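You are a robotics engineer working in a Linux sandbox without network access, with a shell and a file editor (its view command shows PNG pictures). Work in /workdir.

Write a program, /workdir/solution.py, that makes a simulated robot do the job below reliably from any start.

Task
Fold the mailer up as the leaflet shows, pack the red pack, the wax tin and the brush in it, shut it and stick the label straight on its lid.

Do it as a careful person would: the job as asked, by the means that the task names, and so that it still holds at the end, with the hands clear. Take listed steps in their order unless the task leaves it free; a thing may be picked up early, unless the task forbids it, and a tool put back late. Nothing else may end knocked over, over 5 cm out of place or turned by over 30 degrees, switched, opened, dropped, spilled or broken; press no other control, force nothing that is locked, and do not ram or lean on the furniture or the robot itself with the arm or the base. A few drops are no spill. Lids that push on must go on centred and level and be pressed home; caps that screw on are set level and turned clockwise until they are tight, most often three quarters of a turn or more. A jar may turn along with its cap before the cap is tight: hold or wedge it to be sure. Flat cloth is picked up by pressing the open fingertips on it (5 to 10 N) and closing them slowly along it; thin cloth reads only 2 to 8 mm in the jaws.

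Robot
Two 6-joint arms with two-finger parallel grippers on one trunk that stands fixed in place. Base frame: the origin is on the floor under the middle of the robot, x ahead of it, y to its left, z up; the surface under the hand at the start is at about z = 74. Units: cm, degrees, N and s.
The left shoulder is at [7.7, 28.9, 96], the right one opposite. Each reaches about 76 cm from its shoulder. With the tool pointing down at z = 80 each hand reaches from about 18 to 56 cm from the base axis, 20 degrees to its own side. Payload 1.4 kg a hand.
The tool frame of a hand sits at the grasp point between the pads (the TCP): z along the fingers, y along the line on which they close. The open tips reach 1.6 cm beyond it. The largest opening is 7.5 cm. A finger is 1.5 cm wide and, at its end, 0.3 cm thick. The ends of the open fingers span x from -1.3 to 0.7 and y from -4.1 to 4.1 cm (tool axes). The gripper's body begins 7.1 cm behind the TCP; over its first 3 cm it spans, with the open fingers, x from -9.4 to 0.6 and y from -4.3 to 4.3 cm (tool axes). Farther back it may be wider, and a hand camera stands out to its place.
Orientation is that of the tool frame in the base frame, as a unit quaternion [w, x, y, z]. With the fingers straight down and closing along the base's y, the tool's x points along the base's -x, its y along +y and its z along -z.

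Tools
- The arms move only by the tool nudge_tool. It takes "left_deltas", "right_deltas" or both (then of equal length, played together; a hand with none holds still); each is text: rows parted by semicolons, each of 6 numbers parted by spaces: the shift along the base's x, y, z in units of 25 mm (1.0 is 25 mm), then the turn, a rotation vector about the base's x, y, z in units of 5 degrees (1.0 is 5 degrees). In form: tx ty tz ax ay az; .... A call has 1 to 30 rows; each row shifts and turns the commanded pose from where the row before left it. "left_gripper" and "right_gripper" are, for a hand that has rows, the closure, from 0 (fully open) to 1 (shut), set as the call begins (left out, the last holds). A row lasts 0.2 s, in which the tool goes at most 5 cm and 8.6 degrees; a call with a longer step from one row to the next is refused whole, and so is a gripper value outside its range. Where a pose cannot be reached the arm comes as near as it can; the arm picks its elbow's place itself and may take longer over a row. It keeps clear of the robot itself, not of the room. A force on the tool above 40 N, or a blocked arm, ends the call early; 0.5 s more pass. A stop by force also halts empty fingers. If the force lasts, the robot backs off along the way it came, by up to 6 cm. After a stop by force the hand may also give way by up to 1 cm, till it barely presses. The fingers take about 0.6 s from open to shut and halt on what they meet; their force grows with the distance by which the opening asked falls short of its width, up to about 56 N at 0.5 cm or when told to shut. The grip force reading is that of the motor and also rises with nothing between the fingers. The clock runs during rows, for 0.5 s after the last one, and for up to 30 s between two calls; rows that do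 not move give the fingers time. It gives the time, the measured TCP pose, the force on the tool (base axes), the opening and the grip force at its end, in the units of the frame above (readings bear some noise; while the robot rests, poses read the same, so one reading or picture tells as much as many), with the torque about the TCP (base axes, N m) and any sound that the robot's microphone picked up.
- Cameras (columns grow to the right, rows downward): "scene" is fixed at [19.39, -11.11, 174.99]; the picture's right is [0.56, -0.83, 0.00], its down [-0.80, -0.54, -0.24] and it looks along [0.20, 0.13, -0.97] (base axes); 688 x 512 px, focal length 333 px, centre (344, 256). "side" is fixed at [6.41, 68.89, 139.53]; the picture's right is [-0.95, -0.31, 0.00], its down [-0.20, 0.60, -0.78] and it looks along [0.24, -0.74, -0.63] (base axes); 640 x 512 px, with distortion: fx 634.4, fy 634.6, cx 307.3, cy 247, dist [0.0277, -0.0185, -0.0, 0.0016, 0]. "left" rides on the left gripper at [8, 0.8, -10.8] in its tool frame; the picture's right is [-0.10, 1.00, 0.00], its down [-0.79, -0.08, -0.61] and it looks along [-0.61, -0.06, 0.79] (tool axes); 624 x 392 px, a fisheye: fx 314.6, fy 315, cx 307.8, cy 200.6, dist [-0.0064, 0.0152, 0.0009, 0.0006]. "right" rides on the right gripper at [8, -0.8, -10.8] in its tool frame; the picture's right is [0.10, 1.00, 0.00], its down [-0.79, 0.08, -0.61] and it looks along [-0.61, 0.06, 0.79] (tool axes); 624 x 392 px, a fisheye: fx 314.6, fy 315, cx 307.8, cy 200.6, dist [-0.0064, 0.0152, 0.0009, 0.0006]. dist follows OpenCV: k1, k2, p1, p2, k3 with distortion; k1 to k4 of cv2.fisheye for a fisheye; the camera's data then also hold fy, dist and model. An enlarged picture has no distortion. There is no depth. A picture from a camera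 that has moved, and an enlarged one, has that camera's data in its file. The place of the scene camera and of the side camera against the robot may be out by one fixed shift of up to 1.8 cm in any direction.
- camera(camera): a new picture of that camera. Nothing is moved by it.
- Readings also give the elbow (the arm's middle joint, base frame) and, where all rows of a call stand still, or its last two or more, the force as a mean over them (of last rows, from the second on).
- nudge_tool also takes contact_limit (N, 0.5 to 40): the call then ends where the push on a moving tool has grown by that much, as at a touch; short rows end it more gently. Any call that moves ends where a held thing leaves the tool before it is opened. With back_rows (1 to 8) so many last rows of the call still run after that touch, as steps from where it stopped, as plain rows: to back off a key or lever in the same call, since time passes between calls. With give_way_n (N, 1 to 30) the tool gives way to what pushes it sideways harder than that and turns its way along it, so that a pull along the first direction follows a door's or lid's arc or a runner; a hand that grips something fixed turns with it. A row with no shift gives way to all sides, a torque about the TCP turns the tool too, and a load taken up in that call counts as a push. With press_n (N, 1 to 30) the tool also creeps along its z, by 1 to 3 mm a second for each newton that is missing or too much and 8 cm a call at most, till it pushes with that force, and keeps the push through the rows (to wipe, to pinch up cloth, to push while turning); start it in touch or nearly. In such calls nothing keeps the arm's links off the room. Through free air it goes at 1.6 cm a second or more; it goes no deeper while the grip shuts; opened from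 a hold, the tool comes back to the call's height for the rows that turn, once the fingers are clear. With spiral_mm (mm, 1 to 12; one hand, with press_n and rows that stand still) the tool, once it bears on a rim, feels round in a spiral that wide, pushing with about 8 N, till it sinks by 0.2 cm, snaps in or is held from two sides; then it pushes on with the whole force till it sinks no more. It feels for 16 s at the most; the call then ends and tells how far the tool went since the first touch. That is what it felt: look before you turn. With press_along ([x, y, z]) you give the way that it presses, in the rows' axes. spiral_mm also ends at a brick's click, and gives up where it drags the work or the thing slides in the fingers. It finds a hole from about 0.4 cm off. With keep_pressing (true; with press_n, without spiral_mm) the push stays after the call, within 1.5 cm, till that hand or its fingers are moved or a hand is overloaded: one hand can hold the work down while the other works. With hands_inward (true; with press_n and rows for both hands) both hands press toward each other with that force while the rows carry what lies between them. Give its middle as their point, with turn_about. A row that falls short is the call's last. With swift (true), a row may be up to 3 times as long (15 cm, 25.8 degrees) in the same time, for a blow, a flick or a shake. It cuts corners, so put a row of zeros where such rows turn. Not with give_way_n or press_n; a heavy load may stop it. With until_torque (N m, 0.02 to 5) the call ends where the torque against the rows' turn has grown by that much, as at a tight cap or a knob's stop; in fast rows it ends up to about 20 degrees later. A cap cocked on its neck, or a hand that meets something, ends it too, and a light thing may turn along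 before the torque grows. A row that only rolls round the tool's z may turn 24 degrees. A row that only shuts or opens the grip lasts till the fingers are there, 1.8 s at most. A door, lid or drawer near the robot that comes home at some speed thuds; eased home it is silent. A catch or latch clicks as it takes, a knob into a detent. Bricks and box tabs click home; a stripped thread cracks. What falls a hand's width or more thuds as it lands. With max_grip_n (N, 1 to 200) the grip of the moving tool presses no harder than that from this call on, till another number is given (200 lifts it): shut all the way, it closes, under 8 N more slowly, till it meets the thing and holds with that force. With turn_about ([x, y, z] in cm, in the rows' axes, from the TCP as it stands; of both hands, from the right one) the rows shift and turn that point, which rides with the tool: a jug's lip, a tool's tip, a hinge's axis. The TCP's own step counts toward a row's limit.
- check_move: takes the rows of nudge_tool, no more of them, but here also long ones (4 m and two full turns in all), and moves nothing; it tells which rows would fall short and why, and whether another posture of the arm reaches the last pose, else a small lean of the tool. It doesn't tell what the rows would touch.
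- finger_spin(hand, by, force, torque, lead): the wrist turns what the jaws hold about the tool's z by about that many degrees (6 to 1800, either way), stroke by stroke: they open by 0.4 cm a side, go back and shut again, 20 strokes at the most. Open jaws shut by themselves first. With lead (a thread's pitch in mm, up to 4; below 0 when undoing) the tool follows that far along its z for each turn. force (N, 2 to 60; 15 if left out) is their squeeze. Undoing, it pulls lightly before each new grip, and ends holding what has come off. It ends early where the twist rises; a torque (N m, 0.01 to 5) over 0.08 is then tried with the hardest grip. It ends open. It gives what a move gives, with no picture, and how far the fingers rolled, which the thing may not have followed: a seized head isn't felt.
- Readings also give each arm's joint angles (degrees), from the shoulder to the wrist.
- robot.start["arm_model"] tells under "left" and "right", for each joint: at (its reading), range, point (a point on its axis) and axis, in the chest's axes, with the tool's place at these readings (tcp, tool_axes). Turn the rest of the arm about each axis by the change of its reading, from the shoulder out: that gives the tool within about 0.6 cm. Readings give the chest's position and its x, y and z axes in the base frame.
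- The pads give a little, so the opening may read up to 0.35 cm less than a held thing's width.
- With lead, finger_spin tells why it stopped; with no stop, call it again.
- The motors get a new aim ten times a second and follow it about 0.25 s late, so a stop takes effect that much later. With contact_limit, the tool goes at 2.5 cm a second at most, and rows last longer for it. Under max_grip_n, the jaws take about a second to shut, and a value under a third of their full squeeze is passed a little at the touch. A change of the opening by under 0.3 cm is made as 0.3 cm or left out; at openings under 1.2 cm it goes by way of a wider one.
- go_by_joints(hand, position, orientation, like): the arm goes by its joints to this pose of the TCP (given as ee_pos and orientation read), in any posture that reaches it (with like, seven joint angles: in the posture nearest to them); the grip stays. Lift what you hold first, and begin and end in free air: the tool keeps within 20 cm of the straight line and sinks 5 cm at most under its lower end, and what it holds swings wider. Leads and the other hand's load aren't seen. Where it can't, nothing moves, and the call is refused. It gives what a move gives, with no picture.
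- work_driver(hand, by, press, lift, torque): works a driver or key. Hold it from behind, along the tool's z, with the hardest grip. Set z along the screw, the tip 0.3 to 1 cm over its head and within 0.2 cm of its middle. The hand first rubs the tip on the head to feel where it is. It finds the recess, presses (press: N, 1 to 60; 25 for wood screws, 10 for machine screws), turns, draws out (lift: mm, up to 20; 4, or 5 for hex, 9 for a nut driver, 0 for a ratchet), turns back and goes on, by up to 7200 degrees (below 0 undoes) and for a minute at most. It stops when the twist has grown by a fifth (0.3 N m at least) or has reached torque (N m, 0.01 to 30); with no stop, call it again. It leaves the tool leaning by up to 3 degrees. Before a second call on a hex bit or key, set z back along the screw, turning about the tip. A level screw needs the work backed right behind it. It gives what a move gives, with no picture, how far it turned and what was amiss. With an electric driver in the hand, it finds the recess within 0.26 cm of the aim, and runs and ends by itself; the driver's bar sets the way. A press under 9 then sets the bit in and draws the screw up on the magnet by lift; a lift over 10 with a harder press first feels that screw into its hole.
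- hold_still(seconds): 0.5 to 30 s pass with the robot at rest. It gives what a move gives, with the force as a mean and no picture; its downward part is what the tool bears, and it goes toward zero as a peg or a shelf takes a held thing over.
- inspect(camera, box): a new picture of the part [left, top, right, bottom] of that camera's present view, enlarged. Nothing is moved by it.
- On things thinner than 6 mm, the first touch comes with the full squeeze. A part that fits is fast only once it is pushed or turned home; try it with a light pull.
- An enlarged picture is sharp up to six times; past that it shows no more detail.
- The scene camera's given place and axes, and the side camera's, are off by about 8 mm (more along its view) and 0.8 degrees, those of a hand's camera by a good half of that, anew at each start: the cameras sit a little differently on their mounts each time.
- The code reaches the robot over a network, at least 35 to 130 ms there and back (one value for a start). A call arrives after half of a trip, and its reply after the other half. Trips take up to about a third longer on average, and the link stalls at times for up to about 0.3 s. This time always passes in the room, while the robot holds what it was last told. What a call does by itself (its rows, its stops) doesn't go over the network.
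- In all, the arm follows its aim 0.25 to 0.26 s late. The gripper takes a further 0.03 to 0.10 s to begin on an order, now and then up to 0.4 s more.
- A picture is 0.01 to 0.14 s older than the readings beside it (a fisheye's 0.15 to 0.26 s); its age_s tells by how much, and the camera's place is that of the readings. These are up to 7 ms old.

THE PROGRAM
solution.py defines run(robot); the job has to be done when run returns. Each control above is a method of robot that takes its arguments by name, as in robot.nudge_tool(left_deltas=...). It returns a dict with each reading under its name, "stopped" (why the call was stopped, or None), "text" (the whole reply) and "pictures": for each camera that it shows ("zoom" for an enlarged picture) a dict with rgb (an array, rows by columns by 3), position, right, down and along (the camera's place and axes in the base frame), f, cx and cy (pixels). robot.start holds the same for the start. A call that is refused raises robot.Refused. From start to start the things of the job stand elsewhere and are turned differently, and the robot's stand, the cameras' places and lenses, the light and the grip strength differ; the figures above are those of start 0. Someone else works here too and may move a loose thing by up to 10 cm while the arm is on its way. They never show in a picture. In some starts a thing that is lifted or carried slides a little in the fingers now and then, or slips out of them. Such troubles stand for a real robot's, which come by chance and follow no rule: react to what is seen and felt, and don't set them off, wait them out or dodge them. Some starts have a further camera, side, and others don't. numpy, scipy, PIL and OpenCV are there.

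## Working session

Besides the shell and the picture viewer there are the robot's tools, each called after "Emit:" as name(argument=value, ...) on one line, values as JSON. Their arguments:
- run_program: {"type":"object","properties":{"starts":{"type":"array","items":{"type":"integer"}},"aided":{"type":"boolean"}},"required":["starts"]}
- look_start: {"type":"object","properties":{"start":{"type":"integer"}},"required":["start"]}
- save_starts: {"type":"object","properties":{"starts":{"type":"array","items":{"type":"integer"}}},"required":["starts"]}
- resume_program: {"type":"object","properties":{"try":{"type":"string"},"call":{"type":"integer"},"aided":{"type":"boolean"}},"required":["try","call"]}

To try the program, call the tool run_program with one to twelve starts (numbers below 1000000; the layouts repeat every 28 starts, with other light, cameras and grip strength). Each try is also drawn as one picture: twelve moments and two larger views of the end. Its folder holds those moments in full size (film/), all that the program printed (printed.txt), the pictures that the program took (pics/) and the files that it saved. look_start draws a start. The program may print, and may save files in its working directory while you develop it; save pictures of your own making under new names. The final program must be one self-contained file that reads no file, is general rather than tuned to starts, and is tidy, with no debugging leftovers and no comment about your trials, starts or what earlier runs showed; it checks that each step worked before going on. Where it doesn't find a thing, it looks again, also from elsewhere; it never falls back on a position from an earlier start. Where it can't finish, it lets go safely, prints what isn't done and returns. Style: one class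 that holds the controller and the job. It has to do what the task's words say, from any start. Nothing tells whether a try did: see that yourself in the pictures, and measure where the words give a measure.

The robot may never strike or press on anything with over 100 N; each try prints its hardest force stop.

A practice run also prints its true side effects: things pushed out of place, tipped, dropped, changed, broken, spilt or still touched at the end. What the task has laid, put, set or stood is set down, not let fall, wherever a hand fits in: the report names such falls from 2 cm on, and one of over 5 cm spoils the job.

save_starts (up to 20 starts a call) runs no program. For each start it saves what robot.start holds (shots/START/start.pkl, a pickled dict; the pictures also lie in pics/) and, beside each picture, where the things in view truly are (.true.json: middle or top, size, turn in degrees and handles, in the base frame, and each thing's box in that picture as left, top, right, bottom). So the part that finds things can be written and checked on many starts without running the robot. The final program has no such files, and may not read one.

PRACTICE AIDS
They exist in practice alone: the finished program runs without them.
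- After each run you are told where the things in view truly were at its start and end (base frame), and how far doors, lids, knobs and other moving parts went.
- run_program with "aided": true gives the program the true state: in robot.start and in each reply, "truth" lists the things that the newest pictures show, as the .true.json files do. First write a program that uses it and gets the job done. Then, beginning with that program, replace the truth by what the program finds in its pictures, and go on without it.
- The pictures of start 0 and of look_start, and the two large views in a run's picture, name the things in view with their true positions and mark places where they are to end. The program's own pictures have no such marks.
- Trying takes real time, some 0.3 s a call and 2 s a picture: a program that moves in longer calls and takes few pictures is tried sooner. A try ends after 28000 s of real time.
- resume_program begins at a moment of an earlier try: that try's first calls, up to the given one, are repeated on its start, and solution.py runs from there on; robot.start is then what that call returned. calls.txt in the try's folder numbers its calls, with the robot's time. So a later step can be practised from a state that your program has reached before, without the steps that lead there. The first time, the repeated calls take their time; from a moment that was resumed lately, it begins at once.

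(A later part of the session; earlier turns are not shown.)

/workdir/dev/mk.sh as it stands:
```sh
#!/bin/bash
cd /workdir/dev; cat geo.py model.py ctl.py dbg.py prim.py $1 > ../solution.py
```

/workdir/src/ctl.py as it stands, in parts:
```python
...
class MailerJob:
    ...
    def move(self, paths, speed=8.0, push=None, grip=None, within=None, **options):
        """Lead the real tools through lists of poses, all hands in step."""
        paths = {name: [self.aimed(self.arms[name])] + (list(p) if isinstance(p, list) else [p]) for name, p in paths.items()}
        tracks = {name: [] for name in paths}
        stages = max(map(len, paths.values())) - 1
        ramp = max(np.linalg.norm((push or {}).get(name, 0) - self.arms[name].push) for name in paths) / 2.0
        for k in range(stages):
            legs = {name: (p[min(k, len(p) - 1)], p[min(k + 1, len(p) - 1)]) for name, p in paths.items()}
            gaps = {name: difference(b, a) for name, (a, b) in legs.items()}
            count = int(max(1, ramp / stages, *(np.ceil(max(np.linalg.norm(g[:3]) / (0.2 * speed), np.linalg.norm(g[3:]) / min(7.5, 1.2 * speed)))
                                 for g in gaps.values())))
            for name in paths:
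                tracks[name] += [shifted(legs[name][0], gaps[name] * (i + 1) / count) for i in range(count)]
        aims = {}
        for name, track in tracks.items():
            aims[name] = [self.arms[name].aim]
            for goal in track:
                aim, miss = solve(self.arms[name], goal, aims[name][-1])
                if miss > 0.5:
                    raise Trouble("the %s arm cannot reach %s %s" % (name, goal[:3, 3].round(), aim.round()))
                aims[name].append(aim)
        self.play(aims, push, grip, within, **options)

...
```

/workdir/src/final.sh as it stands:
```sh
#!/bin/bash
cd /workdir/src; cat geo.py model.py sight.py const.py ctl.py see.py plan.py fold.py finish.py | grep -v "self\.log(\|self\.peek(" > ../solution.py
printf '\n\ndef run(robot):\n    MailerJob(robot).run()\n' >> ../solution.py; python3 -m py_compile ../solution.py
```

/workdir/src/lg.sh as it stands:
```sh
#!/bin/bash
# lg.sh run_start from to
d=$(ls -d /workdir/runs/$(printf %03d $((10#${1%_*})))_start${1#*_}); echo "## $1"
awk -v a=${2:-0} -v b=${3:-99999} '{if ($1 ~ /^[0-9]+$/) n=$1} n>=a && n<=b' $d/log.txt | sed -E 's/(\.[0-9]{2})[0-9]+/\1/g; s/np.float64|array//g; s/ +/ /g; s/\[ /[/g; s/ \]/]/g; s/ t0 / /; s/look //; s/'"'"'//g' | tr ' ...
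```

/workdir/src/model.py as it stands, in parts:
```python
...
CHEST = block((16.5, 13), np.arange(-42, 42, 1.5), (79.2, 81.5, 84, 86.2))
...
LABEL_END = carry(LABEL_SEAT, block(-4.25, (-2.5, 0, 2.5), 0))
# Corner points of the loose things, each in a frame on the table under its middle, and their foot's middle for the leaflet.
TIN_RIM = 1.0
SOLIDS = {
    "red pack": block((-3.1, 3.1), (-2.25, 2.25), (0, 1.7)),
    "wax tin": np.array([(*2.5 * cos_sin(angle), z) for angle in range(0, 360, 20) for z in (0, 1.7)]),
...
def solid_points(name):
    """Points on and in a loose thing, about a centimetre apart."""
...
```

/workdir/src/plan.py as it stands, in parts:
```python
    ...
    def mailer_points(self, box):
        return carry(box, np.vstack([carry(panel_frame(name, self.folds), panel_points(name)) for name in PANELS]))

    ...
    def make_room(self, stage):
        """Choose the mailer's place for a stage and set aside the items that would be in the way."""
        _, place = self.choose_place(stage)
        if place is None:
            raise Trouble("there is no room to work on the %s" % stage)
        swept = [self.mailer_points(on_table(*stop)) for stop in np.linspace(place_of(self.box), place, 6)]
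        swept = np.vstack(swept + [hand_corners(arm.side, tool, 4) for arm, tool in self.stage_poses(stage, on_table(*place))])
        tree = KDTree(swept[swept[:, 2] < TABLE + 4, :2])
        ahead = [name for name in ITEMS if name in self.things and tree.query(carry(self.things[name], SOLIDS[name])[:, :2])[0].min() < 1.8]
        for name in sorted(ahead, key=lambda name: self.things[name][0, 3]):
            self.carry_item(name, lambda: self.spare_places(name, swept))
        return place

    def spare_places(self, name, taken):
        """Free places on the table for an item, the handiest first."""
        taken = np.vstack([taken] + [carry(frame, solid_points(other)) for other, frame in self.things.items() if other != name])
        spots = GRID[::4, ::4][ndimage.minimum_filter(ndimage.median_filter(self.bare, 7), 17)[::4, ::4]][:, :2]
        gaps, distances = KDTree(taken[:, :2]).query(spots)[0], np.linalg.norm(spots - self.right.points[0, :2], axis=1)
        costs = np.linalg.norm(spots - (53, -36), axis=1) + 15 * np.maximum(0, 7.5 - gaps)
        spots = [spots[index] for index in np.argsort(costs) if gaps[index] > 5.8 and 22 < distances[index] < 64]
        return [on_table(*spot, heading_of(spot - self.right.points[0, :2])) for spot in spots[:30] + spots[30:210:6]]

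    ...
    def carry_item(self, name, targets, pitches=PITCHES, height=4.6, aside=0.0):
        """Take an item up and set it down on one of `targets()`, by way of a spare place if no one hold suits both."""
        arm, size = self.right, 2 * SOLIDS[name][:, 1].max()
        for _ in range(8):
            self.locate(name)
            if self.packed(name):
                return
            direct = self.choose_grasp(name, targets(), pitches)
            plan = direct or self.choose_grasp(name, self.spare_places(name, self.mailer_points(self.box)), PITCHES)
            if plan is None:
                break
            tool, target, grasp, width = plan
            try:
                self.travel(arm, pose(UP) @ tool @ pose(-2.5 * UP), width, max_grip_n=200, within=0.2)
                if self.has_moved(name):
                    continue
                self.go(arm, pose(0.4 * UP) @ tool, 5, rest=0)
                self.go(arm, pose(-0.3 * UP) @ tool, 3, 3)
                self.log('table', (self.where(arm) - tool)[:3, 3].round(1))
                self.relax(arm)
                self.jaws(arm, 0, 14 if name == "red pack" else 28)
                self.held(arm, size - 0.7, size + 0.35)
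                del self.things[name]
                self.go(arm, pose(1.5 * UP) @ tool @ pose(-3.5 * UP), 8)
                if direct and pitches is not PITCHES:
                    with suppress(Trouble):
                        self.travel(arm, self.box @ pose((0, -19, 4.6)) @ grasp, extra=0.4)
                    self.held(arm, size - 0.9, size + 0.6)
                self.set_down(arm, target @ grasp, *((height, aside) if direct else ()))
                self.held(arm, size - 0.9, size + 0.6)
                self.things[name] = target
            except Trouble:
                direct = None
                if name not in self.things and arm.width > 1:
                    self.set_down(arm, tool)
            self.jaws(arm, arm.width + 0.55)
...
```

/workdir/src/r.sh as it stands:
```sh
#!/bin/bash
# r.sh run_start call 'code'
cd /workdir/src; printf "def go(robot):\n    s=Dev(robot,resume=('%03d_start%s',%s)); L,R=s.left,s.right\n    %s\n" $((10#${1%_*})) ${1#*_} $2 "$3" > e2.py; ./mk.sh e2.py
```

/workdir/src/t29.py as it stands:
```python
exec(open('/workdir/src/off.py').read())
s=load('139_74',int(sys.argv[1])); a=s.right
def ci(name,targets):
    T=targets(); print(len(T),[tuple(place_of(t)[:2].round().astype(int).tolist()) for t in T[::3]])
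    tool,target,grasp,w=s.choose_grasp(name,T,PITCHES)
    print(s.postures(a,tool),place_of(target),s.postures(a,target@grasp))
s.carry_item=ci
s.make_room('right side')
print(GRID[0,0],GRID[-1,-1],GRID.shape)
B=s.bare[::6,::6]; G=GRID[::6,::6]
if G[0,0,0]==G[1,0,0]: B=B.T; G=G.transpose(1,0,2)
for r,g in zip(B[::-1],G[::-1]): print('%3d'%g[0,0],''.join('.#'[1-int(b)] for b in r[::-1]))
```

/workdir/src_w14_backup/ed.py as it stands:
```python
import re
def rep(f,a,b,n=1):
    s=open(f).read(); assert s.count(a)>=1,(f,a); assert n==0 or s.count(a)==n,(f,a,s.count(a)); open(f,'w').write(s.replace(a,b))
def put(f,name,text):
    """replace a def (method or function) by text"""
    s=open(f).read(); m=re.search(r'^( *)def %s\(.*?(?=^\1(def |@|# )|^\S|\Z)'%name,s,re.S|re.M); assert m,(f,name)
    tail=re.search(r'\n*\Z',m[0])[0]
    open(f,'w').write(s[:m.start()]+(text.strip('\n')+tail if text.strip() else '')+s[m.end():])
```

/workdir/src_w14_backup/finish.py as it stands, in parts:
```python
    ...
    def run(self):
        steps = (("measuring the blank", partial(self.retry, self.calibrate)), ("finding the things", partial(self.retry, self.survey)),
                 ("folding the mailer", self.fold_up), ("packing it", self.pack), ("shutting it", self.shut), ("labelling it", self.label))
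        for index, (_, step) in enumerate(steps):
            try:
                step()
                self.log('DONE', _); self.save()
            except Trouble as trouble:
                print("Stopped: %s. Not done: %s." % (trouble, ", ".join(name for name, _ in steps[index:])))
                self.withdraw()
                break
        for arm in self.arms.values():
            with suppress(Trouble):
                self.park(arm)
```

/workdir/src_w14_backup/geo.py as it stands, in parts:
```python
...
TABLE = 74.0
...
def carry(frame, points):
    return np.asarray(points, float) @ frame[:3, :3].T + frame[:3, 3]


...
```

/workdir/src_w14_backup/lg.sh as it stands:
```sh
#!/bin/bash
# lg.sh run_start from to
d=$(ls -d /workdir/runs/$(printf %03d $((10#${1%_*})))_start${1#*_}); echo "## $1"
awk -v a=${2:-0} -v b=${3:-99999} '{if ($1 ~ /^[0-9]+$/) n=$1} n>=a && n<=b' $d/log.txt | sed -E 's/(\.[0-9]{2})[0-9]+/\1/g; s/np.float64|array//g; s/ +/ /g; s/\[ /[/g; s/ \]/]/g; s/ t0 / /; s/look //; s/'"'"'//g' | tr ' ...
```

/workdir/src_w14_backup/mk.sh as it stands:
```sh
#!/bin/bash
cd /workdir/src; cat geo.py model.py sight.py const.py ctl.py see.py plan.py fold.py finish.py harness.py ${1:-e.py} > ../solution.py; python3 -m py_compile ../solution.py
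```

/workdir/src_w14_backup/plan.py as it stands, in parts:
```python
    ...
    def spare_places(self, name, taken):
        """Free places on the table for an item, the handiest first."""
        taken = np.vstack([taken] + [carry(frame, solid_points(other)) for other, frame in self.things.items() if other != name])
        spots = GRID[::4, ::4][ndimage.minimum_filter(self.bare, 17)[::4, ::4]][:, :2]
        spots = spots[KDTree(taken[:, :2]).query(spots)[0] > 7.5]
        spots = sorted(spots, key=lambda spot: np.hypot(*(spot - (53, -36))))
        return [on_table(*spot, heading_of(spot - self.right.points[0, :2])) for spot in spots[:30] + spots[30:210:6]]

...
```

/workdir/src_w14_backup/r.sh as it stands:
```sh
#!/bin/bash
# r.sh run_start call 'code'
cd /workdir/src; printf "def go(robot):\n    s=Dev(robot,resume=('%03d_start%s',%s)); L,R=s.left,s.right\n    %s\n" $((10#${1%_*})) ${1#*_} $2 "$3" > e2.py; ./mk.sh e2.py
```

View /workdir/tmp/a.png

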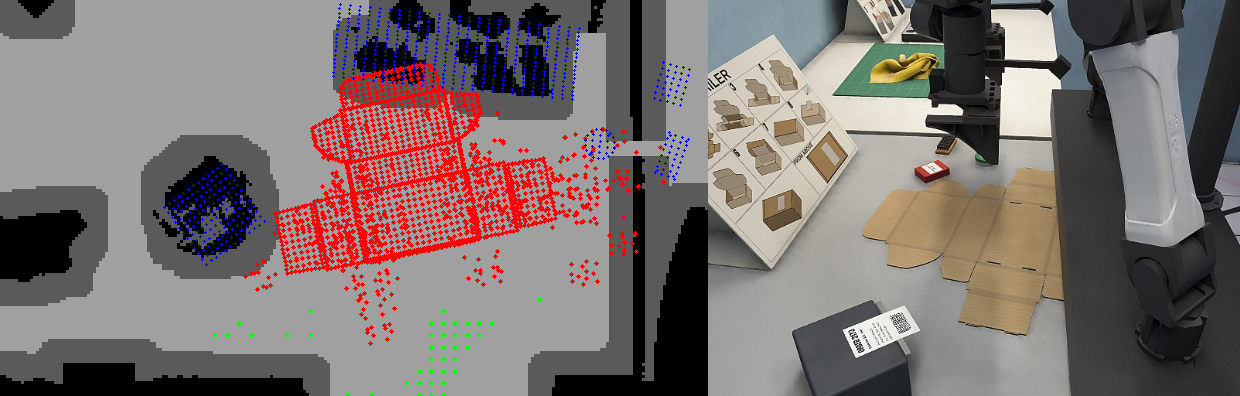

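```bash
cd /workdir/src && cat > p_.py <<'E'
from ed import *
rep('plan.py','ndimage.minimum_filter(ndimage.median_filter(self.bare, 7), 17)','ndimage.minimum_filter(self.bare, 17)')
rep('plan.py','''        tree = KDTree(swept[swept[:, 2] < TABLE + 4, :2])
''','''        swept = swept[swept[:, 2] < TABLE + 4]
        tree = KDTree(swept[:, :2])
''')
rep('plan.py','''            self.carry_item(name, lambda: self.spare_places(name, swept))
''','''            with suppress(Trouble):
                self.carry_item(name, partial(self.spare_places, name, swept))
''')
rep('plan.py','''    def spare_places(self, name, taken):''','''    def spare_places(self, name, *taken):''')
rep('plan.py','''        taken = np.vstack([taken] + [carry(frame, solid_points(other)) for other, frame in self.things.items() if other != name])
''','''        others = [carry(frame, solid_points(other)) for other, frame in self.things.items() if other != name]
        taken = np.vstack([*taken, *others, self.mailer_points(self.box), CHEST])
''')
rep('plan.py','self.spare_places(name, self.mailer_points(self.box))','self.spare_places(name)')
rep('plan.py','22 < distances[index] < 64','20 < distances[index] < 64')
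E
python3 p_.py; ./mk.sh; python3 t29.py 517 | head -2; ./lg.sh 139_58 754 915; ./lg.sh 139_38 447 546; ./lg.sh 139_85 360 420
```

```text
41 [(38, -34), (34, -34), (34, -28), (32, -30), (32, -26), (30, -28), (34, -26), (30, -24), (28, -26), (28, -24), (32, -24), (26, -16), (24, 14), (26, 16)]
[ -4.1   41.39 105.27  -1.44  92.89  -0.23] [ 38.   -34.    -7.13] [ -6.25  18.45 147.6  -20.4   93.05  -0.08]
## 139_58
754 [39.4 -6.9 -0.6] |754 DONE folding the mailer|758 [39.4 -6.9 -0.6] |763 there red pack 0.85 [-0.1 0.1]|765 table [-0.5 0.1 -0.6]|768 held right 4.43|771 held right 0.02| Trouble the right hand does not hold what it should carry_item|791 there red pack 0.85 [0.2 0.1]|793 table [-0.5 0.1 -0.6]|796 held right 4.43|799 held right 0.02| Trouble the right hand does not hold what it should carry_item|819 there red pack 0.86 [-1.6 -0.9]|823 there red pack 0.87 [0.2 -0.1]|825 table [-0.6 -0.1 -0.5]|828 held right 4.52|830 held right 4.52|836 held right 4.45|842 [39.3 -6.9 -2.6] |847 there wax tin 0.71 [-0.9 -0.1]|849 table [-0.5 0.2 -0.7]|852 held right 4.86|854 held right 4.86|859 held right 4.86|865 [39.3 -6.8 -2.6] |870 there brush 0.57 [0.6 -0.1]|872 table [-0.5 0.2 -0.7]|875 held right 3.35|878 held right 0.0| Trouble the right hand does not hold what it should carry_item|898 there brush 0.08 [1. 0.]|902 there brush 0.32 [0.9 0.]|904 table [-0.5 0.1 -0.6]|907 held right 3.31|909 held right 3.31|912 held right 3.31|914 DONE packing it|
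## 139_38
447 [39.4 -6.4 -0.6] FW=89|447 DONE folding the mailer|451 [39.4 -6.4 -0.6] |456 there red pack 0.88 [0. 0.1]|458 table [-0.2 0.1 -0.3]|461 held right 4.42|463 held right 4.42|468 held right 4.42|474 [39.2 -5.9 -2.6] ERR [-0.2 0.6 0.]|479 there wax tin 0.73 [0. 0.]|481 table [-0.3 -0.2 -0.3]|484 held right 4.86|486 held right 4.86|491 held right 4.86|497 [39.3 -5.5 -2.6] |502 there brush 0.24 [0. -0.4]|504 table [-0.1 0.1 -0.4]|506 held right 0.0| Trouble the right hand does not hold what it should carry_item|515 there brush 0.39 [1. 0.1]|517 table [-0.4 0.1 -0.2]|520 held right 3.33|524 held right 3.33|532 there brush 0.26 [1. -0.1]|534 table [-0.3 0.1 -0.3]|537 held right 3.3|539 held right 3.3|543 held right 3.3|545 DONE packing it|
## 139_85
363 touch -0.75 -0.61 0.18|364 nip front wall -0.50|373 [38.8 -8.3 8.] BW=36 FW=6|381 touch -1.0 -0.98 0.15|382 nip front wall -0.91|391 [39.1 -8.3 9.] FW=17| Trouble the mailer cannot be made out look|
```

```bash
cd /workdir/src && grep -n -B1 -A3 "made out" ../runs/139_start85/log.txt | cut -c1-160; grep -o " s0\.[0-9]*" ../runs/139_start85/log.txt | tr -d '\n'; echo; ./lg.sh 139_58 400 520; ./r.sh 139_74 517 'Dev.MAXTR=14; Dev.PEEK=False; s.retry(s.fold_right_side,4); s.retry(s.fold_left_side); s.pack(); s.shut()'
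```

```text
54-391 look [39.1 -8.3  9. ] t0 FW=17
55:  Trouble the mailer cannot be made out look
56-426 look [39.7 -6.9  8. ] t0 BW=33 FW=88 LFE=-13 RFE=-13 s0.83
57-429 look [39.7 -6.9  8. ] t0  s0.81
58-433 held right 0.25
 s0.83 s0.81 s0.84
## 139_58
404 slid [40. 1.16 0.]|409 [41.2 0.7 -2.6] |435 [42.3 -1.3 2.4] BW=37 FW=28 LBE=94| Trouble stopped in row 5 (right hand): the force on the tool passed its limit at 44 N (the readings are from send|450 STOP 98.0 35.0 [insist, step, sweep_front, go, move]|461 [48.5 -2.1 6.4] BW=43 FW=60|472 slid [38.7 2.3 0.]|477 [41.5 1.6 2.4] | Trouble no clear way for the left arm to [44. 11. 77.] travel|492 [41.5 1.6 2.4] BW=38|516 [42.5 0.1 4.4] FW=66|
```

Emit:
resume_program(try="139_start74", call=517, aided=true)

```text
start 74: the program ran to its end; ended at 1504 s after 349 calls; force stops 0; side effects: none; picture: runs/140_start74/film.png
truly, at the start (base frame, cm): mailer middle [22.3, -2.9, 74.1], turned -100.0 degrees; red pack middle [41.8, -22.2, 74.8], turned 131.0 degrees; mailer inside top [22.7, -2.9, 74.3], turned -100.0 degrees; wax tin middle [30.6, -28.8, 74.8], turned 38.0 degrees; brush middle [40.4, -34.5, 74.9], turned -9.0 degrees; label middle [39.9, 27.7, 81.5], turned -55.0 degrees; mailer left outer wall middle [24.6, 9.9, 74.1], turned to -0.0 degrees (shut 90.0, open 0.0); mailer left back ear middle [32.9, 7.4, 74.1], turned to 0.0 degrees (shut 90.0, open 0.0); mailer back wall middle [31.0, -4.4, 74.1], turned to -0.0 degrees (shut 90.0, open 0.0); mailer left wall top middle [25.2, 13.4, 74.1], turned to 0.0 degrees (shut 90.0, open 0.0); mailer left inner wall middle [25.8, 16.7, 74.1], turned to 0.0 degrees (shut 90.0, open 0.0); mailer left front ear middle [15.9, 10.5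, 74.1], turned to -0.0 degrees (shut 90.0, open 0.0); mailer front wall middle [13.6, -1.3, 74.1], turned to 0.0 degrees (shut 90.0, open 0.0); mailer left lid wing middle [41.4, 4.9, 74.1], turned to 0.0 degrees (shut 90.0, open 0.0); mailer lid middle [39.5, -5.9, 74.1], turned to -0.0 degrees (shut 90.0, open 0.0); mailer right back ear middle [28.7, -16.2, 74.1], turned to 0.0 degrees (shut 90.0, open 0.0)
truly, at the end (base frame, cm): mailer middle [41.9, -6.2, 74.1], turned -90.0 degrees; red pack middle [41.7, -1.3, 75.1], turned 93.0 degrees; mailer inside top [42.3, -6.2, 74.3], turned -90.0 degrees; wax tin middle [42.6, -6.1, 75.1], turned 91.0 degrees; brush middle [41.6, -11.0, 75.2], turned -90.0 degrees; label middle [39.9, 27.7, 81.5], turned -55.0 degrees; mailer left wall top middle [41.9, 3.3, 80.5], turned to 80.2 degrees (shut 90.0, open 0.0); mailer right wall top middle [41.9, -15.7, 80.5], turned to 84.2 degrees (shut 90.0, open 0.0); mailer left outer wall middle [41.9, 3.7, 77.3], turned to 89.6 degrees (shut 90.0, open 0.0); mailer right outer wall middle [41.9, -16.0, 77.3], turned to 89.6 degrees (shut 90.0, open 0.0); mailer left inner wall middle [41.9, 3.0, 77.5], turned to 99.1 degrees (shut 90.0, open 0.0); mailer right inner wall middle [41.9, -15.3, 77.4], turned to 95.2 degrees (shut 90.0, open 0.0); mailer left lid wing middle [42.0, 2.2, 77.9], turned to 97.5 degrees (shut 90.0, open 0.0); mailer right lid wing middle [42.0, -14.4, 78.0], turned to 103.3 degrees (shut 90.0, open 0.0); mailer left front ear middle [38.7, 3.3, 77.2], turned to 89.5 degrees (shut 90.0, open 0.0); mailer left back ear middle [45.0, 3.3, 77.1], turned to 89.5 degrees (shut 90.0, open 0.0)
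truly, parts that move: mailer left outer wall turns from 90 (shut) to 0 (open) degrees: -0 at the start, -0.1 to 90.5 on the way, 89.6 at the end; mailer left back ear turns from 90 (shut) to 0 (open) degrees: 0 at the start, -0.1 to 171.1 on the way, 89.5 at the end; mailer back wall turns from 90 (shut) to 0 (open) degrees: -0 at the start, -0.1 to 91.2 on the way, 91.2 at the end; mailer left wall top turns from 90 (shut) to 0 (open) degrees: 0 at the start, -0.1 to 99.5 on the way, 80.2 at the end; mailer left inner wall turns from 90 (shut) to 0 (open) degrees: 0 at the start, 0 to 109.2 on the way, 99.1 at the end; mailer left front ear turns from 90 (shut) to 0 (open) degrees: -0 at the start, -31.9 to 172 on the way, 89.5 at the end; mailer front wall turns from 90 (shut) to 0 (open) degrees: 0 at the start, 0 to 148 on the way, 89.4 at the end; mailer left lid wing turns from 90 (shut) to 0 (open) degrees: 0 at the start, 0 to 172 on the way, 97.5 at the end
{'nudge_tool': 696.4, 'camera': 33.9, 'go_by_joints': 28.0, 'inspect': 12.5} 22
```

```bash
cd /workdir/src && cat geo.py sight.py
```

```text
import re
import numpy as np
import cv2
from contextlib import suppress
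from functools import lru_cache, partial
from itertools import cycle, product
from types import SimpleNamespace
from scipy import ndimage
from scipy.optimize import least_squares
from scipy.spatial import ConvexHull, KDTree
from scipy.sparse.csgraph import dijkstra
from scipy.spatial.distance import cdist
from scipy.spatial.transform import Rotation

HANDS = ("left", "right")
TABLE = 74.0
JOINTS = [0, 1, 3, 4, 5, 6]
# Degrees by which a joint trails its command, its play, and its servo gain in N m per degree.
FRICTION = np.array([0.3, 1.18, 0.85, 0.78, 0.68, 0.6])
DROOP = np.array([0.0, -0.25, -0.1, -0.1, -0.05, 0.0])
PLAY = np.array([0.22, 0.06, 0.02, 0.05, 0.05, 0.06])
GAIN = np.radians([80.0, 80.0, 80.0, 10.0, 10.0, 10.0])
# Error terms of an arm: joint zeros, camera mount (shift, turn), stand (shift, turn), sag of joints 2 to 5.
ERROR_MEAN = np.r_[0, 0.4, 0.2, np.zeros(9), 0.3, 0, 0.1, 0, -0.75, 0, 0.06, 0.03, 0.55, 1.15]
ERROR_SPREAD = np.r_[0.5, 0.8, 0.8, 2.5, 2.0, 3.0, [0.35] * 3, [0.3] * 3, 0.9, 0.3, 0.25, 0.15, 0.25, 0.05, 0.03, 0.04, 0.1, 0.2]


def vec(*values):
    return np.array(values, float)


def unit(v):
    v = np.asarray(v, float)
    return v / np.maximum(np.linalg.norm(v, axis=-1, keepdims=True), 1e-12)


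def turn(degrees):
    """Rotation matrix of a rotation vector in degrees."""
    return cv2.Rodrigues(np.radians(np.asarray(degrees, float)))[0]


def turn_of(matrix):
    return np.degrees(Rotation.from_matrix(matrix[:3, :3]).as_rotvec())


def pose(position=(0, 0, 0), rotation=None):
    result = np.eye(4)
    result[:3, 3] = position
    if rotation is not None:
        result[:3, :3] = rotation
    return result


def on_table(x, y, yaw=0.0):
    return pose((x, y, TABLE), turn((0, 0, yaw)))


def heading_of(vector):
    return np.degrees(np.arctan2(vector[1], vector[0]))


def place_of(frame):
    return vec(frame[0, 3], frame[1, 3], heading_of(frame[:, 0]))


def cos_sin(degrees):
    return vec(np.cos(np.radians(degrees)), np.sin(np.radians(degrees)))


def lean(arm, yaw=0.0, pitch=0.0, roll=0.0):
    """A hand pointing down, pitched forward, then rolled and turned toward the robot's middle."""
    return turn((0, 0, -arm.side * yaw)) @ turn((-arm.side * roll, 0, 0)) @ turn((0, -pitch, 0)) @ np.diag([-1.0, 1, -1])


def label_hold(dip, skew, flip):
    """A hand on the faces of a label's end: dipped, skewed within the label's plane, and with its camera to one side."""
    return turn((0, dip, 0)) @ turn((0, 0, skew)) @ turn((90 * flip, 0, 0)) @ turn((0, 90, 0))


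def about(point, degrees):
    """The motion that turns about an axis through a point."""
    rotation = turn(degrees)
    return pose(np.asarray(point, float) - rotation @ point, rotation)


def inverse(frame):
    return pose(-frame[:3, :3].T @ frame[:3, 3], frame[:3, :3].T)


def carry(frame, points):
    return np.asarray(points, float) @ frame[:3, :3].T + frame[:3, 3]


def difference(a, b):
    """Shift and turn that lead from pose b to pose a."""
    return np.r_[a[:3, 3] - b[:3, 3], turn_of(a[:3, :3] @ b[:3, :3].T)]


def shifted(frame, step):
    return pose(frame[:3, 3] + step[:3], turn(step[3:]) @ frame[:3, :3])


def chain(arm, angles):
    """Tool pose, joint places and joint axes at the given joint angles."""
    frame = np.eye(4)
    places, axes = [], []
    for point, axis, angle in zip(arm.points, arm.axes, angles - arm.zero):
        places.append(carry(frame, point))
        axes.append(frame[:3, :3] @ axis)
        frame = frame @ about(point, axis * angle)
    return frame @ arm.tool, np.array(places), np.array(axes)


def weight_torques(arm, angles):
    tool, places, axes = chain(arm, angles)
    centres = np.array([places[1:3].mean(0), places[2:4].mean(0), places[3], places[4], carry(tool, [-4.4, 0, -12])])
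    weights = vec(1.4, 1.0, 0.45, 0.4, 0.8) * 0.0981 * (vec(1, 2, 2, 3, 5) >= np.arange(6)[:, None])
    levers = weights @ centres - weights.sum(1)[:, None] * places
    return levers[:, 0] * axes[:, 1] - levers[:, 1] * axes[:, 0]


def true_pose(arm, angles, way, errors=None, load=None):
    """Where the tool really is at these motor readings, reached in the directions `way`."""
    errors = arm.errors if errors is None else errors
    load = weight_torques(arm, angles) if load is None else load
    sag = np.r_[0, errors[18:22], 0] * (load - vec(0, 11, 5.7, 0.6, 0, 0))
    stand = pose(errors[12:15]) @ about(vec(35, 0, 80), errors[15:18])
    return stand @ chain(arm, angles + errors[:6] + sag - PLAY * way)[0]


def solve(arm, goal, angles):
    """Motor angles near the given ones that bring the real tool to the goal, and the miss; the pitch gives way first."""
    angles, tip = np.array(angles, float), pose(1.5 * UP)
    scale = vec(1, 1, 1, 0.15, 0.025, 0.15)[:, None] * np.kron(np.eye(2), goal[:3, :3].T)
    for _ in range(40):
        miss = scale @ difference(goal @ tip, true_pose(arm, angles, 0.0) @ tip)
        if np.linalg.norm(miss) < 0.01:
            break
        tool, places, axes = chain(arm, angles + arm.errors[:6])
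        slope = scale @ np.c_[np.radians(np.cross(axes, (tool @ tip)[:3, 3] - places)), axes].T
        for _ in range(2):
            step = np.linalg.solve(slope.T @ slope + 2e-5 * np.eye(6), slope.T @ miss)
            slope[:, angles == np.where(step > 0, arm.limits[:, 1], arm.limits[:, 0])] = 0
        angles = np.clip(angles + step * min(1.0, 20 / np.abs(step).max()), arm.limits[:, 0], arm.limits[:, 1])
        if np.abs(step).max() < 0.02:
            break
    return angles, np.linalg.norm(miss)


def make_arm(start, name):
    model = start["arm_model"][name]
    chest = vec(0, 0, round(start["chest position"][2]))
    zero = np.array(model["at"])[JOINTS]
    return SimpleNamespace(
        name=name, side=1 if name == "left" else -1, zero=zero,
        limits=np.array(model["range"])[JOINTS] + vec(4, -4),
        points=np.array(model["point"])[JOINTS] + chest, axes=unit(np.array(model["axis"])[JOINTS]),
        tool=pose(model["tcp"] + chest, Rotation.from_matrix(np.array(model["tool_axes"]).T).as_matrix()),
        errors=ERROR_MEAN.copy(), angles=zero.copy(), aim=zero.copy(), way=np.zeros(6), bias=np.zeros(6))


def read_pose(reply, name):
    w, x, y, z = reply[name + "_orientation"]
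    return pose(reply[name + "_ee_pos"], Rotation.from_quat([x, y, z, w]).as_matrix())


def camera_pose(picture):
    axes = np.array([picture["right"], picture["down"], picture["along"]]).T
    return pose(picture["position"], Rotation.from_matrix(axes).as_matrix())


def project(picture, camera, points):
    """Pixels of points for a camera at the given pose."""
    x, y, z = np.moveaxis(carry(inverse(camera), points), -1, 0)
    k = picture.get("dist")
    if picture.get("model") == "fisheye":
        radius = np.hypot(x, y) + 1e-9
        angle = np.arctan2(radius, z)
        bent = angle * np.polyval([k[3], k[2], k[1], k[0], 1], angle ** 2) / radius
        x, y = x * bent, y * bent
    else:
        x, y = x / np.maximum(z, 1e-3), y / np.maximum(z, 1e-3)
        if k is not None:
            r2 = np.minimum(x * x + y * y, 1.5)
            gain = np.polyval([k[4], k[1], k[0], 1], r2)
            x, y = (x * gain + 2 * k[2] * x * y + k[3] * (r2 + 2 * x * x),
                    y * gain + 2 * k[3] * x * y + k[2] * (r2 + 2 * y * y))
    return np.stack([picture["f"] * x + picture["cx"], picture.get("fy", picture["f"]) * y + picture["cy"]], -1)


GRID = np.stack(np.meshgrid(np.arange(12, 78, 0.5), np.arange(-52, 66, 0.5), TABLE, indexing="ij"), -1)[:, :, 0]


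def sample(image, pixels):
    return ndimage.map_coordinates(image, [pixels[..., 1], pixels[..., 0]], order=1, mode="constant")


def fill(image, pixels, value=1):
    cv2.fillPoly(image, [np.round(np.clip(pixels, -5000, 5000) * 16).astype(np.int32)], value, shift=4)
    return image


def make_view(picture, camera, hidden=()):
    """A picture with its colours measured against the table's, and `card`: 1 on cardboard, -1 off it, 0 where unsure."""
    rgb = cv2.GaussianBlur(picture["rgb"].astype(np.float32), (0, 0), 0.8) + 8
    some = rgb[::4, ::4].reshape(-1, 3)
    plain = some[np.ptp(np.log(some), axis=1) < 0.24]
    plain = plain[plain[:, 1] > max(70, 0.5 * np.percentile(some[:, 0], 95))]
    red, green, blue = np.moveaxis(rgb / (np.median(plain, 0) if len(plain) > 100 else np.percentile(some[:, 0], 95)), 2, 0)
    card = np.clip(np.log(red / blue) / 0.23 - 1, -1, 1)
    sure = (np.abs(np.log(red * blue / green ** 2) + 0.1) < 0.35) & (red > np.where(card > 0, 0.2, 0.55))
    view = SimpleNamespace(picture=picture, camera=camera, red=red, green=green, blue=blue, maps={},
                           card=(card * sure).astype(np.float32), seen=np.ones(card.shape, np.float32))
    if picture.get("model") == "fisheye":
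        view.seen = cv2.circle(0 * view.seen, (int(picture["cx"]), int(picture["cy"])), int(picture["f"]), 1, -1)
    for points in hidden:
        view.seen[solid_mask(view, points) > 0] = 0
    view.card *= np.maximum(view.seen, (card > 0) & (red > 0.45))
    return view


@lru_cache(None)
def panel_rim(name):
    """Points around a panel of the flat blank, each followed by one just outside, one farther along and one above."""
    outline = PANELS[name].outline
    if cv2.contourArea(outline.astype(np.float32), True) < 0:
        outline = outline[::-1]
    rim = []
    for a, b in zip(outline, np.roll(outline, -1, 0)):
        along = np.r_[unit(b - a), 0]
        for point in np.linspace(a, b, int(np.linalg.norm(b - a) / 0.6) + 1, endpoint=False):
            rim.append(np.r_[point, CARD / 2] + CARD / 2 * np.array([0 * UP, np.cross(along, UP), along, UP]))
    return np.array(rim)


def mailer_rims(folds):
    return np.vstack([carry(panel_frame(name, folds), panel_rim(name)) for name in PANELS])


def mailer_mask(view, pixels):
    mask = np.zeros(view.card.shape, np.uint8)
    for outline in np.split(pixels, np.cumsum([len(panel_rim(name)) for name in PANELS])[:-1]):
        fill(mask, outline)
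    return mask


def covered(evidence, mask):
    return cv2.mean(evidence, mask)[0] * cv2.countNonZero(mask)


def pixel_size(view, point):
    return np.linalg.norm(point - view.camera[:3, 3]) / view.picture["f"]


def mailer_score(views, frame, rims):
    """Square centimetres of cardboard, less those of other things, that the mailer would cover in the views."""
    points = carry(frame, rims[:, 0])
    return sum(covered(view.card, mailer_mask(view, project(view.picture, view.camera, points))) * pixel_size(view, frame[:3, 3]) ** 2
               for view in views)


def find_edges(view, camera, rims, reach):
    """For the rim points on the silhouette, how many pixels farther out the cardboard really ends."""
    pixels = project(view.picture, camera, rims)
    out, along, above = np.moveaxis(pixels[:, 1:] - pixels[:, :1], 1, 0)
    normals = unit(along[:, ::-1] * (1, -1))
    normals *= np.sign((normals * out).sum(1))[:, None]
    facing = np.sign(((rims[:, 3] - rims[:, 0]) * (camera[:3, 3] - rims[:, 0])).sum(1))
    pixels = pixels[:, 0] + above * facing[:, None]
    mask = mailer_mask(view, pixels).astype(np.float32)
    chosen = np.flatnonzero((sample(1 - mask, pixels[:, None] + normals[:, None] * vec(3, 6)[:, None]).min(1) > 0.9)
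                            & (sample(mask, pixels - 4 * normals) > 0.9))
    offsets = np.arange(-reach - 4, reach + 4.1, 0.5)
    profiles = sample(view.card, pixels[chosen, None] + normals[chosen, None] * offsets[:, None])
    windows = np.lib.stride_tricks.sliding_window_view(profiles, 17, axis=1)
    strength = np.minimum(windows[..., :4].mean(2), -windows[..., -4:].mean(2)) + 0.25 * (windows[..., 6] - windows[..., 10])
    best = (strength - 0.1 * np.abs(offsets[8:-8]) / reach).argmax(1)
    found = strength.max(1) > 0.6
    windows = windows[np.arange(len(best)), best][found]
    high, low = windows[:, :3].mean(1), windows[:, -3:].mean(1)
    misses = offsets[best[found]] - 0.25 + 0.5 * (windows.sum(1) - 17 * low) / np.maximum(high - low, 0.5)
    telling = (np.abs(profiles[:, [0, -1]]).min(1) > 0.5) | found
    return chosen[found], normals[chosen[found]], misses, telling.sum()


def fit_outline(views, model, spread, reaches=(1.2, 0.8, 0.5, 0.3, 0.25)):
    """Fit the terms of `model(view, terms)`, which gives a camera pose and rim points, to the cardboard's edges."""
    terms, prior = np.zeros(len(spread)), np.diag(np.asarray(spread, float) ** -2)
    for reach in reaches:
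        slopes, misses, telling = [], [], 0
        for view in views:
            camera, rims = model(view, terms)
            size = pixel_size(view, rims[:60, 0].mean(0))
            chosen, normals, miss, count = find_edges(view, camera, rims, max(2, round(reach / size)))
            models = [model(view, terms + step) for step in np.vstack([0 * terms, 0.01 * np.eye(len(terms))])]
            across = np.array([(project(view.picture, camera, rims[chosen, 0]) * normals).sum(1) for camera, rims in models])
            slopes.append((across[1:] - across[0]).T / 0.01 * size)
            misses.append(miss * size)
            telling += count
        slopes, misses, step = np.vstack(slopes), np.concatenate(misses), 0 * terms
        for _ in range(5):
            weighted = slopes.T / (1 + ((misses - slopes @ step) / (reach / 3)) ** 2) / 0.15 ** 2
            step = np.linalg.solve(weighted @ slopes + prior, weighted @ misses - prior @ terms)
        terms = terms + step
    return SimpleNamespace(terms=terms, weight=weighted @ slopes, count=len(misses), share=len(misses) / max(telling, 1))


def place_camera(view, rims, doubt):
    """Where a camera must be to see the mailer as it does, with its aim in doubt by some degrees."""
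    points, outside = rims[::4, 0], rims[::4, 0] + 8 * (rims[::4, 1] - rims[::4, 0])
    free = sample(mailer_mask(view, project(view.picture, view.camera, rims[:, 0])), project(view.picture, view.camera, outside)) == 0
    pairs = np.array([points + 0.6 * (points - outside), points - 0.6 * (points - outside)])[:, free]
    soft = cv2.GaussianBlur(view.card, (0, 0), 3)
    steps = np.linspace(-doubt, doubt, 2 * int(min(doubt + 2, 6)) + 1)
    cameras = [view.camera @ pose(rotation=turn(angles)) for angles in block(steps, steps, steps[::2])]
    start = max(cameras, key=lambda camera: vec(1, -1) @ sample(soft, project(view.picture, camera, pairs)).sum(1))
    fit = fit_outline([view], lambda view, terms: (shifted(start, terms), rims), np.repeat([1.2, doubt / 2], 3), (1.5, 1.2, 0.8, 0.5, 0.3, 0.25))
    fit.camera = shifted(start, fit.terms)
    return fit


def search_mailer(views, places, folds):
    """The place near one of those given at which the mailer's shape best covers the cardboard in the views."""
    rims = mailer_rims(folds)

    def score(place):
        return mailer_score(views, on_table(*place), rims)

    return max((climb(score, start, (2, 2, 8)) for start in sorted(places, key=score)[-4:]), key=lambda found: found[1])[0]


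def fit_mailer(views, places, folds, loose):
    """The mailer's place and folds in the views; the `loose` folds may be at any angle, the others are nearly known."""
    folds, place = dict(folds), places[0]
    for starts in (places, None):
        place = search_mailer(views, [place] if starts is None else starts, folds)
        for name in loose:
            angles = np.r_[folds[name], 0, folds["back wall"]] if name == "base" else np.r_[folds[name], np.arange(-12, 125, 6)]
            folds[name] = max(angles, key=lambda angle: mailer_score(views, on_table(*place), mailer_rims({**folds, name: angle}))
                              - 0.01 * abs(angle - angles[0]))

    def state(terms):
        return on_table(*place + terms[:3]), {name: folds[name] + change for name, change in zip(PANELS, terms[3:])}

    @lru_cache(None)
    def rims(*terms):
        box, angles = state(terms)
        return carry(box, mailer_rims(angles))

    def model(view, terms):
        errors = terms[3 + len(PANELS):].reshape(-1, 6)[[other is view for other in views]][0]
        return shifted(view.camera, errors), rims(*terms[:3 + len(PANELS)])

    spread = [2, 2, 8] + [12 if name in loose else 0.7 for name in PANELS] + [0.1, 0.1, 0.1, 0.25, 0.25, 0.25] * len(views)
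    fit = fit_outline(views, model, spread)
    fit.box, fit.folds = state(fit.terms)
    return fit


def find_fingertips(pictures, mount):
    """Pixels of the two open fingertips, which stay put in all pictures of a hand's camera."""
    brightness = np.percentile([picture["rgb"][..., 0] for picture in pictures], 70, axis=0)
    tips = []
    for left, top in project(pictures[0], mount, FINGER_ENDS).astype(int) - 20:
        patch = cv2.resize(brightness[top:top + 40, left:left + 40], None, fx=4, fy=4)
        dark = np.argwhere(patch <= (patch[0].mean() + np.percentile(patch, 3)) / 2)
        tips.append((dark[dark[:, 0] < dark[0, 0] + 8].mean(0)[::-1] + 0.5) / 4 - 0.5 + (left, top))
    return np.array(tips)


def climb(score, start, steps, rounds=4):
    """Pattern search for the terms with the highest score."""
    terms, steps = np.array(start, float), np.diag(steps).astype(float)
    best = score(terms)
    while rounds:
        trials = terms + np.vstack([steps, -steps])
        scores = [score(trial) for trial in trials]
        if max(scores) > best:
            terms, best = trials[np.argmax(scores)], max(scores)
        else:
            steps, rounds = steps / 2, rounds - 1
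    return terms, best


def evidence(view, name):
    """For each pixel, from -1 to 1, how much it looks like the named thing; 0 where it is hidden."""
    if name not in view.maps:
        redness, warmth = np.log(view.red / view.green), np.log(view.red / view.blue)
        dark = np.minimum((0.5 - np.maximum(view.red, view.green)) / 0.08, (redness + 0.3) / 0.1)
        likeness = {
            "red pack": lambda: np.minimum((redness - 0.55) / 0.2, (redness - 0.7 * warmth) / 0.1),
            "wax tin": lambda: np.minimum((-redness - 0.28) / 0.12, (warmth - redness) / 0.06),
            "brush": lambda: np.minimum(np.maximum(dark, (redness - 0.3) / 0.05), (0.2 + 0.6 * warmth - redness) / 0.1),
            "wood": lambda: np.minimum(np.minimum(redness - 0.18, view.red - 0.52) / 0.05, (0.2 + 0.6 * warmth - redness) / 0.1),
            "label feeder": lambda: np.where(view.green > 1.15, 0, dark + 0.6),
            "label": lambda: np.minimum((view.blue - 0.8) / 0.2, (0.3 - warmth) / 0.2),
            "leaflet": lambda: (warmth - 0.07) / 0.05 * (view.red > 0.5),
            "table": lambda: np.minimum((0.15 - np.abs(warmth) - np.abs(redness)) / 0.05, (view.green - 0.55) / 0.1),
        }[name]()
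        likeness = np.clip(likeness, -1, 1).astype(np.float32)
        if name == "red pack":
            lettering = int(4 / pixel_size(view, np.r_[view.camera[:2, 3], TABLE])) | 1
            likeness = cv2.morphologyEx(likeness, cv2.MORPH_CLOSE, cv2.getStructuringElement(cv2.MORPH_ELLIPSE, (lettering, lettering)))
        view.maps[name] = likeness * view.seen
    return view.maps[name]


def top_view(views, name, height):
    """The share of the views in which each place of GRID, at this height, looks like the named thing."""
    found, seen = 0, 0.3
    for view in views:
        points = GRID + UP * height
        pixels = project(view.picture, view.camera, points)
        rays = view.camera[:3, 3] - points
        weight = sample(view.seen, pixels) * unit(rays)[..., 2] ** 2 * (rays @ view.camera[:3, 2] < 0)
        found, seen = found + weight * (sample(evidence(view, name), pixels) + 1) / 2, seen + weight
    return found / seen


def solid_mask(view, points):
    mask = np.zeros(view.card.shape, np.uint8)
    points = points[unit(points - view.camera[:3, 3]) @ view.camera[:3, 2] > 0.25]
    if len(points) < 3:
        return mask
    return fill(mask, cv2.convexHull(project(view.picture, view.camera, points).astype(np.float32))[:, 0])


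def fit_solid(views, name, places):
    """The best of the places for a loose thing, refined, and how much more it looks like the thing there than around."""
    body, label = np.maximum(solid_points(name), (-99, -99, TIN_RIM if name == "wax tin" else 0)), carry(LABEL_SEAT, LABEL)

    def total(place, points, kind=None):
        return sum(covered(evidence(view, kind) if kind else view.seen, solid_mask(view, carry(on_table(*place), points))) for view in views)

    def score(place):
        return total(place, body, name) + (3 * total(place, label, "label") if name == "label feeder" else 0)

    place, best = max((climb(score, start, (1, 1, 10), 5) for start in sorted(places, key=score)[-3 if name == "label feeder" else -1:]),
                      key=lambda found: found[1])
    wider = body * (1.6, 1.6, 1)
    around = (total(place, wider, name) - total(place, body, name)) / (total(place, wider) - total(place, body) + 1)
    share = ((best - 100) / (total(place, body) + 100) - around) / 2
    if name == "brush":
        share *= min(1, 6 * (total(place, body, "wood") / (total(place, body) + 1) + 1))
    return on_table(*place), share


def find_thing(views, name, allowed):
    """Where a loose thing stands among the allowed places of GRID, or None."""
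    size = SOLIDS[name].max(0)
    found = top_view(views, name, size[2] - 0.3)
    radius = np.linalg.norm(block(*[np.arange(-9, 9.1, 0.5)] * 2, 0), axis=1).reshape(37, 37)
    inside, ring = radius < size[1], np.abs(radius - 1.2 * size[0] - 1.2) < 0.5
    score = cv2.filter2D(found, -1, inside / inside.sum() - 1.5 * ring / ring.sum()) * allowed
    peaks = np.argwhere((score == ndimage.maximum_filter(score, 13)) & (score > 0.1))
    starts, least = (block((0, -3, 3), (0, -4, 4), (-30, 0, 30)), 0.72) if name == "label feeder" else (block(0, 0, range(-90, 90, 20)), 0.25)
    fits = [fit_solid(views, name, starts + (*GRID[i, j, :2], 0)) for i, j in sorted(peaks, key=lambda peak: score[tuple(peak)])[-4:]]
    frame, share = max(fits, key=lambda fit: fit[1], default=(None, 0))
    return frame if share > least else None


def find_leaflet(views, box):
    """Where the leaflet stands behind the blank."""
    for view in views:
        evidence(view, "leaflet")[mailer_mask(view, project(view.picture, view.camera, carry(box, mailer_rims({})[:, 0]))) > 0] = -1
    return fit_solid(views, "leaflet", block(box[0, 3] + np.arange(28, 50, 5), np.arange(-24, 25, 8), (-20, 0, 20)))[0]


def find_label(views, frame):
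    """The pose of the label, seen against the lid near the given frame, or None."""
    def placed(terms):
        return frame @ about(LABEL[0], (0, terms[3], 0)) @ pose((*terms[:2], 0), turn((0, 0, terms[2])))

    def contrast(view, terms):
        inner, outer = (solid_mask(view, carry(placed(terms), LABEL + border * np.sign(LABEL))) for border in (0, 0.7))
        return cv2.mean(view.card, outer & ~inner)[0] - cv2.mean(view.card, inner)[0]

    def score(terms):
        return sum(contrast(view, terms) for view in views) - (terms[3] / 80) ** 2

    starts = np.pad(block((0, -1.5, 1.5), (0, -1.5, 1.5), (0, -12, 12)), ((0, 0), (0, 1)))
    terms = climb(score, max(starts, key=score), (0.6, 0.6, 6, 6), 5)[0]
    return placed(terms) if any(contrast(view, terms) > 0.7 for view in views) else None


def robot_cover(arm, tool, own):
    """Clouds of points whose hulls cover what an arm hides, from its own camera or from another."""
    fingers = [part.points for part in hand_parts(arm.side, round(arm.width, 1))[:6]]
    clouds = [carry(tool, (points[:, None] + block((0, 0.4), (-0.25, 0.4), (0, 0.3)) * vec(1, np.sign(points[:, 1].mean()), 1)).reshape(-1, 3))
              for points in fingers]
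    clouds.append(carry(tool, block((-9.4, -4, 0.6), np.linspace(-7.5, 7.5, 5), (-9, -5))))
    if not own:
        spikes = unit(block(*[(-1, 0, 1)] * 3))
        clouds += [ball[:3] + spikes * (ball[3] + 1) for ball in np.vstack([arm_balls(arm, arm.angles), hand_balls(tool)[8:]])]
    return clouds + [block((4, 16.7), arm.side * (y + vec(0, 2.5, 5)), (79.2, 86.2)) for y in range(0, 42, 4)]
```

```bash
cd /workdir/src && cat > p_.py <<'E'
from ed import *
rep('geo.py','''import re
import numpy as np
import cv2
from contextlib import suppress
from functools import lru_cache, partial
from itertools import cycle, product
from types import SimpleNamespace
from scipy import ndimage
from scipy.optimize import least_squares
from scipy.spatial import ConvexHull, KDTree
from scipy.sparse.csgraph import dijkstra
''','''"""Folds a mailer up, packs it, shuts it and labels it with two soft-jointed arms.

The flat blank first serves as the target on which both arms and the cameras are calibrated. After that, a hinged model
of the mailer is fitted to the pictures after each step; it tells where to reach next and whether the step worked.
Lengths are in cm, angles in degrees, forces in N.
"""
import re
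from contextlib import suppress
from functools import lru_cache, partial
from itertools import cycle, product
from types import SimpleNamespace

import cv2
import numpy as np
from scipy import ndimage
from scipy.optimize import least_squares
from scipy.sparse.csgraph import dijkstra
from scipy.spatial import ConvexHull, KDTree
''')
rep('geo.py',', bias=np.zeros(6))',')')
rep('model.py','''# Corner points of the loose things, each in a frame on the table under its middle, and their foot's middle for the leaflet.
TIN_RIM = 1.0
''','''TIN_RIM = 1.0
# Corner points of the loose things, each in a frame on the table under its middle; the leaflet's is under its lower edge.
''')
rep('finish.py','''            except Trouble as trouble:
                print("Stopped''','''            except (Trouble, ValueError, self.robot.Refused) as trouble:
                print("Stopped''')
rep('ctl.py','''            count = int(max(1, ramp / stages, *(np.ceil(max(np.linalg.norm(g[:3]) / (0.2 * speed), np.linalg.norm(g[3:]) / min(7.5, 1.2 * speed)))
                                 for g in gaps.values())))
''','''            rows = [max(np.linalg.norm(gap[:3]) / (0.2 * speed), np.linalg.norm(gap[3:]) / min(7.5, 1.2 * speed)) for gap in gaps.values()]
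            count = int(max(1, ramp / stages, *np.ceil(rows)))
''')
E
python3 p_.py; grep -n "bias" *.py | grep -v "^t\|^p_" | head; ./final.sh; cd ..; wc solution.py; python3 -m pyflakes solution.py 2>&1 | head; awk 'length>150' solution.py | wc -l; python3 - <<'E'
import ast,re
src=open('/workdir/solution.py').read(); t=ast.parse(src)
for n in ast.walk(t):
    if isinstance(n,ast.FunctionDef):
        if len(re.findall(r'\b'+n.name+r'\b',src))<2: print('unused fn',n.name)
        st={x.id for x in ast.walk(n) if isinstance(x,ast.Name) and isinstance(x.ctx,ast.Store)}|{a.arg for a in n.args.args}
        ld={x.id for x in ast.walk(n) if isinstance(x,ast.Name) and isinstance(x.ctx,ast.Load)}
        if st-ld-{'_','self'}: print(n.name,st-ld-{'_','self'})
for n in t.body:
    if isinstance(n,ast.Assign) and len(re.findall(r'\b'+n.targets[0].id+r'\b',src))<2: print('unused',n.targets[0].id)
E
grep -n "truth\|open(\|pickle\|print(" solution.py; cp solution.py /workdir/final_v1.py; rm -rf /workdir/src_w15_backup; cp -r src src_w15_backup; df -h /workdir | tail -1
```

```text
  2037  12590 105541 solution.py
python3.13: No module named pyflakes
3
unused fn __init__
2028:                print("Stopped: %s. Not done: %s." % (trouble, ", ".join(name for name, _ in steps[index:])))
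/dev/vda        252G   12G   70G  15% /
```

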